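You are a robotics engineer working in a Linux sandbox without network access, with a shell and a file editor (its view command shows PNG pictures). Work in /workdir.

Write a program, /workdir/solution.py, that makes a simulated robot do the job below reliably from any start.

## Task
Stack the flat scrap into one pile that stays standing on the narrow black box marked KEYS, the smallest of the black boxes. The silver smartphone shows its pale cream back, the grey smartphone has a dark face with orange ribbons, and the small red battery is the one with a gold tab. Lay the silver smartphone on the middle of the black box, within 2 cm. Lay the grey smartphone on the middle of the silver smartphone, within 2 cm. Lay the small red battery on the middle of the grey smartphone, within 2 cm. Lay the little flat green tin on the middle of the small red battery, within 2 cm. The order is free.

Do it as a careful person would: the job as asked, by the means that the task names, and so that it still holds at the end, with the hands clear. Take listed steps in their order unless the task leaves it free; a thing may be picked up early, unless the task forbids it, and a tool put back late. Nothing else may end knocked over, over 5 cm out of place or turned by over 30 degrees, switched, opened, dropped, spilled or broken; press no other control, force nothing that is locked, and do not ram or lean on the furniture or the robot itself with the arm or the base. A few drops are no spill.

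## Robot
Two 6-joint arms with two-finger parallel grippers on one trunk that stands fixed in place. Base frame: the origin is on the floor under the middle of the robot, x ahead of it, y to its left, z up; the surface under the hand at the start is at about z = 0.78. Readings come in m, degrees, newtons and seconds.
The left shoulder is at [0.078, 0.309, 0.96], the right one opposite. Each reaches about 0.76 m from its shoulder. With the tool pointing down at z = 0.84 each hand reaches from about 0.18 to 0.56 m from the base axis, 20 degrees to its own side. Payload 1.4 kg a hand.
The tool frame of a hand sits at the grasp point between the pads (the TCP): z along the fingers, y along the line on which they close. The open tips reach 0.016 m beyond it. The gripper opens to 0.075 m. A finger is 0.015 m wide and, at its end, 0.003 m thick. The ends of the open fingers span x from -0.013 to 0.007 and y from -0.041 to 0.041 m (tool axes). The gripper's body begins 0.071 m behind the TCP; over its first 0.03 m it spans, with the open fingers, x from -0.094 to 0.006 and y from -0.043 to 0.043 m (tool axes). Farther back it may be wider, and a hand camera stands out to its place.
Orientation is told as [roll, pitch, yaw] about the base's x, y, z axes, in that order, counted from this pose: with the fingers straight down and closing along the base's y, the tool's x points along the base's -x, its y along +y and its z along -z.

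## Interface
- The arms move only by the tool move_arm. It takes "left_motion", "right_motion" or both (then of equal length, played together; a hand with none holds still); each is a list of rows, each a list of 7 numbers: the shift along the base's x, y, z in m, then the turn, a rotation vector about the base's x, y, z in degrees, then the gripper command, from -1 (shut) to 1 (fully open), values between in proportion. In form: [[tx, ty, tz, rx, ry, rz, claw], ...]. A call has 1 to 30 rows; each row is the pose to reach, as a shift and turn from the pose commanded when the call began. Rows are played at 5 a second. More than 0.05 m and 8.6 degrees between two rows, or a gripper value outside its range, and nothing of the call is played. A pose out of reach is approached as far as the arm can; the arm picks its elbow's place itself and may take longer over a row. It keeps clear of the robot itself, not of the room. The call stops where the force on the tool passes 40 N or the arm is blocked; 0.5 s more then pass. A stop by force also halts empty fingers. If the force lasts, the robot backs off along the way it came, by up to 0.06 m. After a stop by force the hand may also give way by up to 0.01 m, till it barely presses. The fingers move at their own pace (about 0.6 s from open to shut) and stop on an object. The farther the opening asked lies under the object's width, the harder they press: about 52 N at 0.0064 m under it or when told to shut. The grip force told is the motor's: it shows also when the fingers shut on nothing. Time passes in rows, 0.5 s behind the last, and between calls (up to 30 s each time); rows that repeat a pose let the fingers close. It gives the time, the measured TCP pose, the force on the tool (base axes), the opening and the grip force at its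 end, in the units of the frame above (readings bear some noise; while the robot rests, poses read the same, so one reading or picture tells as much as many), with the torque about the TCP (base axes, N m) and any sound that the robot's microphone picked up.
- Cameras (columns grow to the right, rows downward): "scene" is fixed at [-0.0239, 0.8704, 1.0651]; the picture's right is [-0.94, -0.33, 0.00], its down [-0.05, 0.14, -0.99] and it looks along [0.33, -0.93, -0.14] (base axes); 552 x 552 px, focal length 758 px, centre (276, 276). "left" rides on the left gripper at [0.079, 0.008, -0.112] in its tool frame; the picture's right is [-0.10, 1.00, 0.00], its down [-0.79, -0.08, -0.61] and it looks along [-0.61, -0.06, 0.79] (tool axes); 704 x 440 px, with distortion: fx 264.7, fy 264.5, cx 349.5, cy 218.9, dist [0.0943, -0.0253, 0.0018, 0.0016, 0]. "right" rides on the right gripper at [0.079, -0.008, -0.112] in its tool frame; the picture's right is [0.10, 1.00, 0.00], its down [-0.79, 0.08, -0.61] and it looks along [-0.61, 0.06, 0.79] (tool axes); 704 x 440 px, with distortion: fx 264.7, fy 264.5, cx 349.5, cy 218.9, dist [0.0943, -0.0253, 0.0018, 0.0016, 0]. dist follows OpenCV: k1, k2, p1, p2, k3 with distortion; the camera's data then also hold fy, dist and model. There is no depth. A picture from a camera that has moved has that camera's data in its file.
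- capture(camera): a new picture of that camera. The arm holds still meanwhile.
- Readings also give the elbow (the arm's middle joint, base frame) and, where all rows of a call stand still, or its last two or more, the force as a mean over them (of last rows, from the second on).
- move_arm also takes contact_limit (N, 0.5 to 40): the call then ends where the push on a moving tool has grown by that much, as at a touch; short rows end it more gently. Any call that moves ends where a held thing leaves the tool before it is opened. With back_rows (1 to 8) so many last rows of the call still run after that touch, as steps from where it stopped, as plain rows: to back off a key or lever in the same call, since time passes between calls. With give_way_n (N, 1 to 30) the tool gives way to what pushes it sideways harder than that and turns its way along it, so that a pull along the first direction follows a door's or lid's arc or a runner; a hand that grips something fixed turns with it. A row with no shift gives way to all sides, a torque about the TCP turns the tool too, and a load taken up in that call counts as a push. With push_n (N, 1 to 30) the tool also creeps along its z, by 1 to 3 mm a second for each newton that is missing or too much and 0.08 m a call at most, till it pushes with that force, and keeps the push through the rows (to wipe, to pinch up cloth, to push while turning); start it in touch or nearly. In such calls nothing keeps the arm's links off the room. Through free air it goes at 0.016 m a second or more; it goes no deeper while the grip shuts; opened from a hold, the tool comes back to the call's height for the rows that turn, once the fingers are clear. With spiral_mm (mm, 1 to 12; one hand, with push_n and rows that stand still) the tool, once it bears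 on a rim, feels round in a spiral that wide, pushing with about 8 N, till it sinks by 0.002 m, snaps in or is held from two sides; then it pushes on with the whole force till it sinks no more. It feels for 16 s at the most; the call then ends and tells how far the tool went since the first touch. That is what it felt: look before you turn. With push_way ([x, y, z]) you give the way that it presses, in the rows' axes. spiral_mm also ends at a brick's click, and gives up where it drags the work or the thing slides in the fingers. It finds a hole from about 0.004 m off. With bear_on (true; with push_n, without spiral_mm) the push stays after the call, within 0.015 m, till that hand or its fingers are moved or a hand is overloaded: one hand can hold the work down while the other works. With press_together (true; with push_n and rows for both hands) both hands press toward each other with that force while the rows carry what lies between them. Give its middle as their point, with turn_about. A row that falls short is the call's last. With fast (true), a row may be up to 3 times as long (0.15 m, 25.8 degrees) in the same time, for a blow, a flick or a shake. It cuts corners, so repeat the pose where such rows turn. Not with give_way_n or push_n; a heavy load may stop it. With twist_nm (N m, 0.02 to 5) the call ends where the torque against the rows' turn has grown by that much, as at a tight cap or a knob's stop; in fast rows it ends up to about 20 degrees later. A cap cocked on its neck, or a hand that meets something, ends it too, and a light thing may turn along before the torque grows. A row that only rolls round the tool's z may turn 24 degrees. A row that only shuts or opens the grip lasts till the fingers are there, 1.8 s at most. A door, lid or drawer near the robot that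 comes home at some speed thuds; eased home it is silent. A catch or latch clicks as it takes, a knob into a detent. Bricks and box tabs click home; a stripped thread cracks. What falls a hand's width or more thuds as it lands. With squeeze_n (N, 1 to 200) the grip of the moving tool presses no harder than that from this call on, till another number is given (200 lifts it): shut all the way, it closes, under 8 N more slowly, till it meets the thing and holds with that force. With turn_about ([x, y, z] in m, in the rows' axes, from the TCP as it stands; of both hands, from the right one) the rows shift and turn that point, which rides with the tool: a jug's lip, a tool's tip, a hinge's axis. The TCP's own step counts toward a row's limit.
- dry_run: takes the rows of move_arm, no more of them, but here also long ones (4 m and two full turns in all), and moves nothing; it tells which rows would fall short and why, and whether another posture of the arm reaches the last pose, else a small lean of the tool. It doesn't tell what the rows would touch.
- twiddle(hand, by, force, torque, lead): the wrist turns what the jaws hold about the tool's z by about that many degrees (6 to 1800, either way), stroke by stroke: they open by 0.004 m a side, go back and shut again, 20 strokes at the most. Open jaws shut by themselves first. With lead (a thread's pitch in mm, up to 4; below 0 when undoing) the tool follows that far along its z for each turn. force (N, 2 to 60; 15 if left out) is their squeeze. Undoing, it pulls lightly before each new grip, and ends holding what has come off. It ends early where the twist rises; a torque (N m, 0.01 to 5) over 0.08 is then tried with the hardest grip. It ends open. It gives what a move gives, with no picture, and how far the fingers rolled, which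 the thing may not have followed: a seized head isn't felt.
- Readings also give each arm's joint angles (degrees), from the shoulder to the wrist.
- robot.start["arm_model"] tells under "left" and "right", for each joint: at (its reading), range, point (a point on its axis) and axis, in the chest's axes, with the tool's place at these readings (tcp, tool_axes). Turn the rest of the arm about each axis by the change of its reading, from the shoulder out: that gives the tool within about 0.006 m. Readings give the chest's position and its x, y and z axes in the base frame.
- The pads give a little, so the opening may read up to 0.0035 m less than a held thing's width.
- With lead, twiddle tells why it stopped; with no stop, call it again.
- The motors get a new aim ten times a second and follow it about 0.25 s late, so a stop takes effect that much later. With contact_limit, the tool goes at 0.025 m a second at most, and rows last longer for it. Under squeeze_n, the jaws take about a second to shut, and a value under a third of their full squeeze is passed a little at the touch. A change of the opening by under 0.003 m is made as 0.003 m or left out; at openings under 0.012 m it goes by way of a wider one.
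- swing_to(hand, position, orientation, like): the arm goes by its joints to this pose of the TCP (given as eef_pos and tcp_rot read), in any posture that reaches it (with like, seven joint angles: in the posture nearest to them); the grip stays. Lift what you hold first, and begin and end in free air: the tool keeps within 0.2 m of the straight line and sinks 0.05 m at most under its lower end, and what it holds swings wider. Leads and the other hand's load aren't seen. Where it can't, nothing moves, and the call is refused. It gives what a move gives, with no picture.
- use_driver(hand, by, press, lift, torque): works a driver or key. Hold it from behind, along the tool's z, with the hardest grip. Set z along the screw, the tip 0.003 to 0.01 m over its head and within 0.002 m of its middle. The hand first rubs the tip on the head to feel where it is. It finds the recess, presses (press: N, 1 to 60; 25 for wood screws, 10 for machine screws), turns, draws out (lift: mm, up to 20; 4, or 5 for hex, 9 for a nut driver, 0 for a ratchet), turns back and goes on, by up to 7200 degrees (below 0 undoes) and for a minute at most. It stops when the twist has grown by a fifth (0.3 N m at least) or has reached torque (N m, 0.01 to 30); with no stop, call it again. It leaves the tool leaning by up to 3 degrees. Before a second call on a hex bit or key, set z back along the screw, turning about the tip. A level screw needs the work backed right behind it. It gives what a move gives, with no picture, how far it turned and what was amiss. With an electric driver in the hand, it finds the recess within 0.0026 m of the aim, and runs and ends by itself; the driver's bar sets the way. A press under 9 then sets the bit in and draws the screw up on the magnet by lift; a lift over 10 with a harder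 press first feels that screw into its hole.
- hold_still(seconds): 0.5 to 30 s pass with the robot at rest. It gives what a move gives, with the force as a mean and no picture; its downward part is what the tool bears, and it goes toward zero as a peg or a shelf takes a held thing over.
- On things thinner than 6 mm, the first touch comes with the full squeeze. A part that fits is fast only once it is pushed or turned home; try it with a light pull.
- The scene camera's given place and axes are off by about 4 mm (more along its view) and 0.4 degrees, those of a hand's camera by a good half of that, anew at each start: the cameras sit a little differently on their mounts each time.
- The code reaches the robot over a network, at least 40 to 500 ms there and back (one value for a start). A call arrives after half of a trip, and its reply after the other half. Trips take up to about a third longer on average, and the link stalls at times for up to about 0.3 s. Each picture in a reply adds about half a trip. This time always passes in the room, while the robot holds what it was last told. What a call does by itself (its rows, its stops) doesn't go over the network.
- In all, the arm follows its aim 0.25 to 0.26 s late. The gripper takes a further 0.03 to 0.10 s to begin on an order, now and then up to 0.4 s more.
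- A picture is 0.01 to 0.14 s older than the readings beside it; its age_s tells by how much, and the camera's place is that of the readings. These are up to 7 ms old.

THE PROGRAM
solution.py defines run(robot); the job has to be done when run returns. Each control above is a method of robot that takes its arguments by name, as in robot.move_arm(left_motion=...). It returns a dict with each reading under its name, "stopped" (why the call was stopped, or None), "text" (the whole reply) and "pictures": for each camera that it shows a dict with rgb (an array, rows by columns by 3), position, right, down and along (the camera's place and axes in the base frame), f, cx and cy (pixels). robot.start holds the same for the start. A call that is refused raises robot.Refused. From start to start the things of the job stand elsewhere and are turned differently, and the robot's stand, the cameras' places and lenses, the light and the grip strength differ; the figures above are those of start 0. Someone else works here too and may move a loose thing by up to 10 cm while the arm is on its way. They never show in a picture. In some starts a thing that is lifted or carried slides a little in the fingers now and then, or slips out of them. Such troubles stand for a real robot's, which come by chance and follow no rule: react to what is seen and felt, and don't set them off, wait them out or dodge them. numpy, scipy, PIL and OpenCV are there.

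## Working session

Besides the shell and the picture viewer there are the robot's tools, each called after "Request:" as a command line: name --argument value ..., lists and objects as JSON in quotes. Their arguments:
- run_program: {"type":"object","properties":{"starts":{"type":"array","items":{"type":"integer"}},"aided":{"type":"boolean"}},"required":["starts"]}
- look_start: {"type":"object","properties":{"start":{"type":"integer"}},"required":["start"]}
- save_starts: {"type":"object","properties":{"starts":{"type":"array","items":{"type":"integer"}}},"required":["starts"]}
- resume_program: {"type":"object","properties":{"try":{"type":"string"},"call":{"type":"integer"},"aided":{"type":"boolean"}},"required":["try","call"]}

Start 0 reads:
clock: 0.0
left_eef_pos: [0.2761, 0.4414, 0.9876]
left_tcp_rot: [0.6, 0.1, 0.1]
left_wrist_force: [0.3, -0.6, 0.4]
left_ft_torque: [0.03, -0.01, -0.01]
left_opening: 0.075
left_gripper_force: 0.1
left_joint angles: [-28.2, 5.1, 0.0, 97.6, 77.2, 90.6, -28.1]
left_elbow: [0.098, 0.32, 1.223]
right_eef_pos: [0.333, -0.2074, 0.9606]
right_tcp_rot: [0.2, 0.7, 0.0]
right_wrist_force: [0.7, 0.1, 0.0]
right_ft_torque: [0.02, 0.01, 0.01]
right_opening: 0.075
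right_gripper_force: 0.1
right_joint angles: [16.1, 13.4, 0.0, 94.1, 73.1, 89.6, 16.1]
right_elbow: [0.1379, -0.2771, 1.2171]
chest position: [0.0001, -0.0001, 0.9599]
chest axes: [[1.0, -0.0002, 0.0], [0.0002, 1.0, 0.0], [0.0, 0.0, 1.0]]
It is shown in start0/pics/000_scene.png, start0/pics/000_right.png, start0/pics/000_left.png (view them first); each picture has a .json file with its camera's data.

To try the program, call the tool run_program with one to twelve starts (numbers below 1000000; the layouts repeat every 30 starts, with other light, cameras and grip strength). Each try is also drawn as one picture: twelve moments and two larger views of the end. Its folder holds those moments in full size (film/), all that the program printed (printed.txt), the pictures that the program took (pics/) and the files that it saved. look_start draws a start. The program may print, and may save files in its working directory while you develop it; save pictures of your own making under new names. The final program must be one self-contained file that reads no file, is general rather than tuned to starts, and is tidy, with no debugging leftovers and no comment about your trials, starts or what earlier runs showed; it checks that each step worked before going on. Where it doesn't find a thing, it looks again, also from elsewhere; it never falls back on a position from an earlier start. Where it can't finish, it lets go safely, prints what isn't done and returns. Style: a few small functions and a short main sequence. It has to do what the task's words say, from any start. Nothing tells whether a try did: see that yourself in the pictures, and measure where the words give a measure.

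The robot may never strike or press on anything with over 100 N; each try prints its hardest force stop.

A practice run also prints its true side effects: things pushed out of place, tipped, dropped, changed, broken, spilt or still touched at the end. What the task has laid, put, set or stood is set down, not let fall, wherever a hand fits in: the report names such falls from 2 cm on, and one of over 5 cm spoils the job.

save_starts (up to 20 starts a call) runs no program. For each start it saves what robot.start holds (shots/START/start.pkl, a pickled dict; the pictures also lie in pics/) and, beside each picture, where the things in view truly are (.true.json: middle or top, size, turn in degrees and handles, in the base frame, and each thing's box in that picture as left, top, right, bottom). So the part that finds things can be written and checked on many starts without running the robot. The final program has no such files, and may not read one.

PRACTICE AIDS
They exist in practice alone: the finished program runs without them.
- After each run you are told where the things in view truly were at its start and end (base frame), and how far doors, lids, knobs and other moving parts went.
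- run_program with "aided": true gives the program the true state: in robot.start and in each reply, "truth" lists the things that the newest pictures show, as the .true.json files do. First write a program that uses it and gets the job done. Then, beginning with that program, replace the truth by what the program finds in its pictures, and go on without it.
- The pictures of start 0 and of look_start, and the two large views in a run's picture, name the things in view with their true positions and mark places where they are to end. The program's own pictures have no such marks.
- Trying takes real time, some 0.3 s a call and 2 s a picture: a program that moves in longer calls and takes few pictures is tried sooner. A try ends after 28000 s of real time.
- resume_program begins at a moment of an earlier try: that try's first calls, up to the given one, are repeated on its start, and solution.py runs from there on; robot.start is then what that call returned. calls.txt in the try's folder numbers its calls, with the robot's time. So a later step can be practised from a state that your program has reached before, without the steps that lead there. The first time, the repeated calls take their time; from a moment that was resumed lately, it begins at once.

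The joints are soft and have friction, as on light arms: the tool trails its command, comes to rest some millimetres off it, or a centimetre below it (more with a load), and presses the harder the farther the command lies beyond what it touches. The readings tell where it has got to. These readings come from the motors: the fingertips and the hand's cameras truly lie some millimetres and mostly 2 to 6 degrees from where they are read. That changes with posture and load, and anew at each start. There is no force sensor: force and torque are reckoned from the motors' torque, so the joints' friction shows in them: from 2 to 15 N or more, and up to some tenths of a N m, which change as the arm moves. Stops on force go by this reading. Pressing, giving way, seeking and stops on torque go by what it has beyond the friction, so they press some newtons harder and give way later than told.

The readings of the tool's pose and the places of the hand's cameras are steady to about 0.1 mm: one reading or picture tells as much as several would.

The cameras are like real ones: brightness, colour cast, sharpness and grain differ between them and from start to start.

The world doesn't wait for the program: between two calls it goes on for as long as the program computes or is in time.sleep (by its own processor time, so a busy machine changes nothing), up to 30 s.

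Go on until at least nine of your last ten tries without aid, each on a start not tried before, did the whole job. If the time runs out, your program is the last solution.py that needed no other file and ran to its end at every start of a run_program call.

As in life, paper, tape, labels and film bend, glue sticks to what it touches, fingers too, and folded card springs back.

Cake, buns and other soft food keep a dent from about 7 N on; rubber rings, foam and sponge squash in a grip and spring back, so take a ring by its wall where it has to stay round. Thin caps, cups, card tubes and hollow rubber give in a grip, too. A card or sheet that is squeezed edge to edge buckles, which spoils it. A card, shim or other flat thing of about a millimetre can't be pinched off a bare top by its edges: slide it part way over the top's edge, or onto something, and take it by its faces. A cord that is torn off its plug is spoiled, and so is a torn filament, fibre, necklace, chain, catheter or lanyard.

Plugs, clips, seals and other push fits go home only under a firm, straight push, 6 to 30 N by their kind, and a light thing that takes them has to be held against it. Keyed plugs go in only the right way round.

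```bash
cd /workdir; ls -laR . | head -50; cat start0/pics/*.json; nproc; free -g; python3 -V; pip list 2>/dev/null
```

```text
.:
total 16
drwxr-xr-x  4 agent agent 4096 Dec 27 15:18 .
drwxr-xr-x 22 root  root  4096 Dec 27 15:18 ..
drwxr-xr-x  2 agent agent 4096 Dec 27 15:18 pics
drwxr-xr-x  3 agent agent 4096 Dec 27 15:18 start0

./pics:
total 8
drwxr-xr-x 2 agent agent 4096 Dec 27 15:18 .
drwxr-xr-x 4 agent agent 4096 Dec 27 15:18 ..

./start0:
total 12
drwxr-xr-x 3 agent agent 4096 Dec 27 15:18 .
drwxr-xr-x 4 agent agent 4096 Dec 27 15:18 ..
drwxr-xr-x 2 agent agent 4096 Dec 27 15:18 pics

./start0/pics:
total 1268
drwxr-xr-x 2 agent agent   4096 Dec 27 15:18 .
drwxr-xr-x 3 agent agent   4096 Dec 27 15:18 ..
-rw-r--r-- 1 agent agent    277 Jan  1  1970 000_left.json
-rw-r--r-- 1 agent agent 419102 Jan  1  1970 000_left.png
-rw-r--r-- 1 agent agent    277 Jan  1  1970 000_right.json
-rw-r--r-- 1 agent agent 427441 Jan  1  1970 000_right.png
-rw-r--r-- 1 agent agent    199 Jan  1  1970 000_scene.json
-rw-r--r-- 1 agent agent 425623 Jan  1  1970 000_scene.png
{"position": [0.1975, 0.4471, 1.1009], "right": [0.0965, 0.9952, 0.0117], "down": [0.7883, -0.0837, 0.6096], "along": [0.6077, -0.0495, -0.7927], "f": 264.7, "cx": 349.5, "cy": 218.9, "fy": 264.5, "dist": [0.0943, -0.0253, 0.0018, 0.0016, 0], "model": "radial", "age_s": 0.025}{"position": [0.2548, -0.2163, 1.0731], "right": [-0.0976, 0.9952, 0.0059], "down": [0.7944, 0.0743, 0.6028], "along": [0.5995, 0.0636, -0.7979], "f": 264.7, "cx": 349.5, "cy": 218.9, "fy": 264.5, "dist": [0.0943, -0.0253, 0.0018, 0.0016, 0], "model": "radial", "age_s": 0.023}{"position": [-0.0239, 0.8704, 1.0651], "right": [-0.9442, -0.3294, 0.0], "down": [-0.0477, 0.1368, -0.9895], "along": [0.3259, -0.9342, -0.1449], "f": 758.3, "cx": 276.0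, "cy": 276.0, "age_s": 0.04}2
               total        used        free      shared  buff/cache   available
Mem:               3           0           3           0           0           3
Swap:              0           0           0
Python 3.13.15
```

View /workdir/start0/pics/000_scene.png

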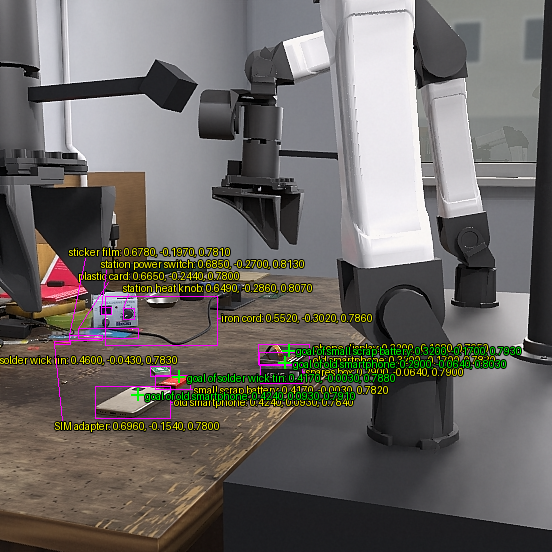

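View /workdir/start0/pics/000_right.png

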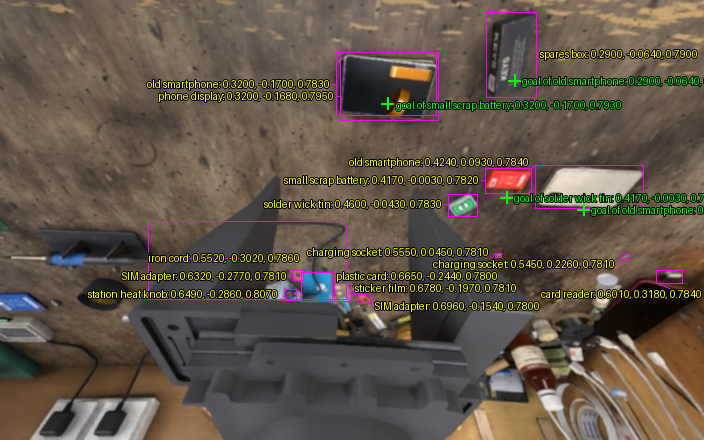

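View /workdir/start0/pics/000_left.png

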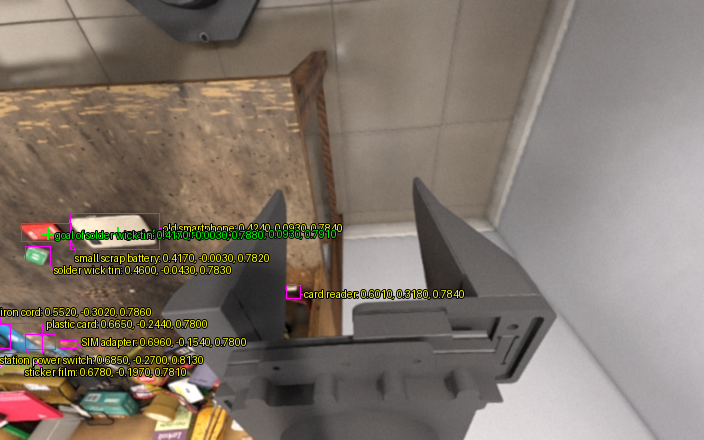

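Request:
save_starts --starts '[0,1,2,3,4,5,6,7,8,9,10,11,12,13,14,15,16,17,18,19]'

```text
shots/0: start.pkl, pics/000_scene.true.json, pics/000_right.true.json, pics/000_left.true.json
shots/1: start.pkl, pics/000_scene.true.json, pics/000_right.true.json, pics/000_left.true.json
shots/2: start.pkl, pics/000_scene.true.json, pics/000_right.true.json, pics/000_left.true.json
shots/3: start.pkl, pics/000_scene.true.json, pics/000_right.true.json, pics/000_left.true.json
shots/4: start.pkl, pics/000_scene.true.json, pics/000_right.true.json, pics/000_left.true.json
shots/5: start.pkl, pics/000_scene.true.json, pics/000_right.true.json, pics/000_left.true.json
shots/6: start.pkl, pics/000_scene.true.json, pics/000_right.true.json, pics/000_left.true.json
shots/7: start.pkl, pics/000_scene.true.json, pics/000_right.true.json, pics/000_left.true.json
shots/8: start.pkl, pics/000_scene.true.json, pics/000_right.true.json, pics/000_left.true.json
shots/9: start.pkl, pics/000_scene.true.json, pics/000_right.true.json, pics/000_left.true.json
shots/10: start.pkl, pics/000_scene.true.json, pics/000_right.true.json, pics/000_left.true.json
shots/11: start.pkl, pics/000_scene.true.json, pics/000_right.true.json, pics/000_left.true.json
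shots/12: start.pkl, pics/000_scene.true.json, pics/000_right.true.json, pics/000_left.true.json
shots/13: start.pkl, pics/000_scene.true.json, pics/000_right.true.json, pics/000_left.true.json
shots/14: start.pkl, pics/000_scene.true.json, pics/000_right.true.json, pics/000_left.true.json
shots/15: start.pkl, pics/000_scene.true.json, pics/000_right.true.json, pics/000_left.true.json
shots/16: start.pkl, pics/000_scene.true.json, pics/000_right.true.json, pics/000_left.true.json
shots/17: start.pkl, pics/000_scene.true.json, pics/000_right.true.json, pics/000_left.true.json
shots/18: start.pkl, pics/000_scene.true.json, pics/000_right.true.json, pics/000_left.true.json
shots/19: start.pkl, pics/000_scene.true.json, pics/000_right.true.json, pics/000_left.true.json
```

```bash
cd /workdir; ls -la shots/0 shots/0/pics; cat shots/0/pics/000_right.true.json; echo; python3 -c "
import pickle
s=pickle.load(open('shots/0/start.pkl','rb'))
for k,v in s.items():
    if k=='pictures':
        for c,p in v.items(): print(c,{a:(b if a!='rgb' else b.shape) for a,b in p.items()})
    else: print(k,repr(v))
import numpy, scipy, cv2, PIL
print(numpy.__version__, scipy.__version__, cv2.__version__, PIL.__version__)
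"; python3 -c "import matplotlib; print(matplotlib.__version__)"; python3 -c "import sklearn"; python3 -c "import torch"; which gcc g++ cc
```

```text
shots/0:
total 2728
drwxr-xr-x  3 agent agent    4096 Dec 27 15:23 .
drwxr-xr-x 22 agent agent    4096 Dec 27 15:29 ..
drwxr-xr-x  2 agent agent    4096 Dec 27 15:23 pics
-rw-r--r--  1 agent agent 2777528 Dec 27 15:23 start.pkl

shots/0/pics:
total 1256
drwxr-xr-x 2 agent agent   4096 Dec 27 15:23 .
drwxr-xr-x 3 agent agent   4096 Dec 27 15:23 ..
-rw-r--r-- 1 agent agent    277 Jan  1  1970 000_left.json
-rw-r--r-- 1 agent agent 423543 Jan  1  1970 000_left.png
-rw-r--r-- 1 agent agent   2791 Jan  1  1970 000_left.true.json
-rw-r--r-- 1 agent agent    277 Jan  1  1970 000_right.json
-rw-r--r-- 1 agent agent 406228 Jan  1  1970 000_right.png
-rw-r--r-- 1 agent agent   2973 Jan  1  1970 000_right.true.json
-rw-r--r-- 1 agent agent    199 Jan  1  1970 000_scene.json
-rw-r--r-- 1 agent agent 413953 Jan  1  1970 000_scene.png
-rw-r--r-- 1 agent agent   2885 Jan  1  1970 000_scene.true.json
{"time_s": 0.0, "things": [{"name": "old smartphone", "centre": [0.424, 0.093, 0.784], "size": [0.094, 0.052, 0.008], "yaw": -90.0, "tilt": 0, "foot_top_z": [0.78, 0.788], "box": [535, 165, 643, 208]}, {"name": "spares box", "centre": [0.29, -0.064, 0.79], "size": [0.056, 0.024, 0.02], "yaw": -162.0, "tilt": 0, "foot_top_z": [0.78, 0.8], "box": [486, 12, 536, 97]}, {"name": "old smartphone", "centre": [0.32, -0.17, 0.783], "size": [0.09, 0.05, 0.007], "yaw": -90.0, "tilt": 0, "foot_top_z": [0.78, 0.787], "box": [336, 52, 436, 115]}, {"name": "small scrap battery", "centre": [0.417, -0.003, 0.782], "size": [0.044, 0.024, 0.005], "yaw": -90.0, "tilt": 0, "foot_top_z": [0.78, 0.785], "box": [485, 168, 531, 193]}, {"name": "solder wick tin", "centre":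 [0.46, -0.043, 0.783], "size": [0.029, 0.021, 0.006], "yaw": 133.0, "tilt": 0, "foot_top_z": [0.78, 0.786], "box": [448, 194, 477, 216]}, {"name": "phone display", "centre": [0.32, -0.168, 0.795], "size": [0.085, 0.049, 0.017], "yaw": -93.0, "tilt": 0, "foot_top_z": [0.787, 0.804], "box": [340, 52, 438, 120]}, {"name": "iron cord", "centre": [0.552, -0.302, 0.786], "corners": [[0.67, -0.245, 0.793], [0.515, -0.2, 0.782], [0.565, -0.477, 0.811], [0.565, -0.477, 0.811]], "top_z": 0.811, "box": [148, 221, 346, 299]}, {"name": "SIM adapter", "centre": [0.632, -0.277, 0.781], "size": [0.027, 0.014, 0.001], "yaw": 4.0, "tilt": 3, "foot_top_z": [0.78, 0.782], "box": [293, 270, 303, 280]}, {"name": "station heat knob", "centre": [0.649, -0.286, 0.807], "handles": [[0.648, -0.285, 0.807]], "moves": "turns", "axis": [0.53, -0.85, 0.0], "pivot": [0.653, -0.292, 0.807], "now": -120.0, "shut_open": [-120.0, 120.0], "box": [284, 289, 296, 300]}, {"name": "charging socket", "centre": [0.555, 0.045, 0.781], "size": [0.008, 0.006, 0.003], "yaw": -80.0, "tilt": 0, "foot_top_z": [0.78, 0.783], "box": [495, 253, 501, 257]}, {"name": "plastic card", "centre": [0.665, -0.244, 0.78], "size": [0.09, 0.052, 0.001], "yaw": -178.0, "tilt": 0, "foot_top_z": [0.78, 0.781], "box": [301, 272, 332, 301]}, {"name": "station power switch", "centre": [0.685, -0.27, 0.813], "handles": [[0.683, -0.268, 0.816]], "moves": "turns", "axis": [0.85, 0.53, 0.0], "pivot": [0.685, -0.271, 0.813], "now": -10.0, "shut_open": [-10.0, 10.0]}, {"name": "sticker film", "centre": [0.678, -0.197, 0.781], "size": [0.052, 0.026, 0.001], "yaw": -166.0, "tilt": 2, "foot_top_z": [0.78, 0.782], "box": [334, 283, 351, 301]}, {"name": "card reader", "centre": [0.601, 0.318, 0.784], "size": [0.06, 0.019, 0.009], "yaw": -178.0, "tilt":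 0, "foot_top_z": [0.78, 0.789], "box": [656, 270, 682, 283]}, {"name": "charging socket", "centre": [0.545, 0.226, 0.781], "size": [0.008, 0.006, 0.003], "yaw": -40.0, "tilt": 0, "foot_top_z": [0.78, 0.783], "box": [621, 254, 629, 259]}, {"name": "SIM adapter", "centre": [0.696, -0.154, 0.78], "size": [0.025, 0.014, 0.001], "yaw": -147.0, "tilt": 0, "foot_top_z": [0.78, 0.781], "box": [358, 294, 370, 303]}]}
stopped None
text 'clock: 0.0\nleft_eef_pos: [0.2761, 0.4414, 0.9876]\nleft_tcp_rot: [0.6, 0.1, 0.1]\nleft_wrist_force: [0.3, -0.6, 0.4]\nleft_ft_torque: [0.03, -0.01, -0.01]\nleft_opening: 0.075\nleft_gripper_force: 0.1\nleft_joint angles: [-28.2, 5.1, 0.0, 97.6, 77.2, 90.6, -28.1]\nleft_elbow: [0.098, 0.32, 1.223]\nright_eef_pos: [0.333, -0.2074, 0.9606]\nright_tcp_rot: [0.2, 0.7, 0.0]\nright_wrist_force: [0.7, 0.1, 0.0]\nright_ft_torque: [0.02, 0.01, 0.01]\nright_opening: 0.075\nright_gripper_force: 0.1\nright_joint angles: [16.1, 13.4, 0.0, 94.1, 73.1, 89.6, 16.1]\nright_elbow: [0.1379, -0.2771, 1.2171]\nchest position: [0.0001, -0.0001, 0.9599]\nchest axes: [[1.0, -0.0002, 0.0], [0.0002, 1.0, 0.0], [0.0, 0.0, 1.0]]'
clock 0.0
left_eef_pos [0.2761, 0.4414, 0.9876]
left_tcp_rot [0.6, 0.1, 0.1]
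left_wrist_force [0.3, -0.6, 0.4]
left_ft_torque [0.03, -0.01, -0.01]
left_opening 0.075
left_gripper_force 0.1
left_joint angles [-28.2, 5.1, 0.0, 97.6, 77.2, 90.6, -28.1]
left_elbow [0.098, 0.32, 1.223]
right_eef_pos [0.333, -0.2074, 0.9606]
right_tcp_rot [0.2, 0.7, 0.0]
right_wrist_force [0.7, 0.1, 0.0]
right_ft_torque [0.02, 0.01, 0.01]
right_opening 0.075
right_gripper_force 0.1
right_joint angles [16.1, 13.4, 0.0, 94.1, 73.1, 89.6, 16.1]
right_elbow [0.1379, -0.2771, 1.2171]
chest position [0.0001, -0.0001, 0.9599]
chest axes [[1.0, -0.0002, 0.0], [0.0002, 1.0, 0.0], [0.0, 0.0, 1.0]]
scene {'position': array([-0.0239,  0.8704,  1.0651]), 'right': array([-0.9442, -0.3294,  0.    ]), 'down': array([-0.0477,  0.1368, -0.9895]), 'along': array([ 0.3259, -0.9342, -0.1449]), 'f': 758.3, 'cx': 276.0, 'cy': 276.0, 'age_s': 0.04, 'rgb': (552, 552, 3)}
right {'position': array([ 0.2548, -0.2163,  1.0731]), 'right': array([-0.0976,  0.9952,  0.0059]), 'down': array([0.7944, 0.0743, 0.6028]), 'along': array([ 0.5995,  0.0636, -0.7979]), 'f': 264.7, 'cx': 349.5, 'cy': 218.9, 'fy': 264.5, 'dist': array([ 0.0943, -0.0253,  0.0018,  0.0016,  0.    ]), 'model': 'radial', 'age_s': 0.023, 'rgb': (440, 704, 3)}
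left {'position': array([0.1975, 0.4471, 1.1009]), 'right': array([0.0965, 0.9952, 0.0117]), 'down': array([ 0.7883, -0.0837,  0.6096]), 'along': array([ 0.6077, -0.0495, -0.7927]), 'f': 264.7, 'cx': 349.5, 'cy': 218.9, 'fy': 264.5, 'dist': array([ 0.0943, -0.0253,  0.0018,  0.0016,  0.    ]), 'model': 'radial', 'age_s': 0.025, 'rgb': (440, 704, 3)}
arm_model {'left': {'at': [-28.2, 5.06, 0.0, 97.59, 77.2, 90.6, -28.1], 'range': [[-148.0, 173.0], [-88.0, 118.0], [0.0, 0.0], [2.0, 175.0], [-88.0, 88.0], [2.0, 178.0], [-118.0, 118.0]], 'point': [[0.06, 0.3, -0.0409], [0.0776, 0.3094, 0.0], [0.0776, 0.3094, 0.0], [0.0982, 0.3204, 0.263], [0.3204, 0.4396, 0.2679], [0.3554, 0.4584, 0.194], [0.3205, 0.4401, 0.1586]], 'axis': [[0.0, 0.0, -1.0], [-0.4725, 0.8813, 0.0], [0.0, 0.0, 0.0], [-0.4725, 0.8813, 0.0], [-0.4725, 0.8813, 0.0], [0.8813, 0.4725, 0.0027], [0.0025, -0.0105, 0.9999]], 'slides': [False, False, False, False, False, False, False], 'tcp': [0.2762, 0.4414, 0.0277], 'tool_axes': [[-1.0, -0.0017, 0.0025], [-0.0017, 0.9999, 0.0105], [-0.0025, 0.0105, -0.9999]]}, 'right': {'at': [16.13, 13.44, 0.0, 94.05, 73.14, 89.63, 16.09], 'range': [[-148.0, 173.0], [-88.0, 118.0], [0.0, 0.0], [2.0, 175.0], [-88.0, 88.0], [2.0, 178.0], [-118.0, 118.0]], 'point': [[0.06, -0.3, -0.0409], [0.0792, -0.2944, 0.0], [0.0792, -0.2944, 0.0], [0.1382, -0.2774, 0.2568], [0.38, -0.2074, 0.2403], [0.4171, -0.1967, 0.1659], [0.3787, -0.2076, 0.131]], 'axis': [[0.0, 0.0, 1.0], [-0.2778, 0.9606, 0.0], [0.0, 0.0, 0.0], [-0.2778, 0.9606, 0.0], [-0.2778, 0.9606, 0.0], [-0.9606, -0.2778, 0.0112], [-0.0126, 0.0031, -0.9999]], 'slides': [False, False, False, False, False, False, False], 'tcp': [0.3331, -0.2072, 0.0006], 'tool_axes': [[-0.9999, -0.0007, 0.0126], [-0.0007, 1.0, 0.0031], [-0.0126, 0.0031, -0.9999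]]}}
2.3.5 1.16.1 4.12.0 12.3.0Traceback (most recent call last):
  File "<string>", line 1, in <module>
    import matplotlib; print(matplotlib.__version__)
    ^^^^^^^^^^^^^^^^^
ModuleNotFoundError: No module named 'matplotlib'
Traceback (most recent call last):
  File "<string>", line 1, in <module>
    import sklearn
ModuleNotFoundError: No module named 'sklearn'
Traceback (most recent call last):
  File "<string>", line 1, in <module>
    import torch
ModuleNotFoundError: No module named 'torch'
which: no gcc in (/usr/local/sbin:/usr/local/bin:/usr/sbin:/usr/bin:/sbin:/bin)
which: no g++ in (/usr/local/sbin:/usr/local/bin:/usr/sbin:/usr/bin:/sbin:/bin)
which: no cc in (/usr/local/sbin:/usr/local/bin:/usr/sbin:/usr/bin:/sbin:/bin)
```

Request:
save_starts --starts '[20,21,22,23,24,25,26,27,28,29]'

```text
shots/20: start.pkl, pics/000_scene.true.json, pics/000_right.true.json, pics/000_left.true.json
shots/21: start.pkl, pics/000_scene.true.json, pics/000_right.true.json, pics/000_left.true.json
shots/22: start.pkl, pics/000_scene.true.json, pics/000_right.true.json, pics/000_left.true.json
shots/23: start.pkl, pics/000_scene.true.json, pics/000_right.true.json, pics/000_left.true.json
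shots/24: start.pkl, pics/000_scene.true.json, pics/000_right.true.json, pics/000_left.true.json
shots/25: start.pkl, pics/000_scene.true.json, pics/000_right.true.json, pics/000_left.true.json
shots/26: start.pkl, pics/000_scene.true.json, pics/000_right.true.json, pics/000_left.true.json
shots/27: start.pkl, pics/000_scene.true.json, pics/000_right.true.json, pics/000_left.true.json
shots/28: start.pkl, pics/000_scene.true.json, pics/000_right.true.json, pics/000_left.true.json
shots/29: start.pkl, pics/000_scene.true.json, pics/000_right.true.json, pics/000_left.true.json
```

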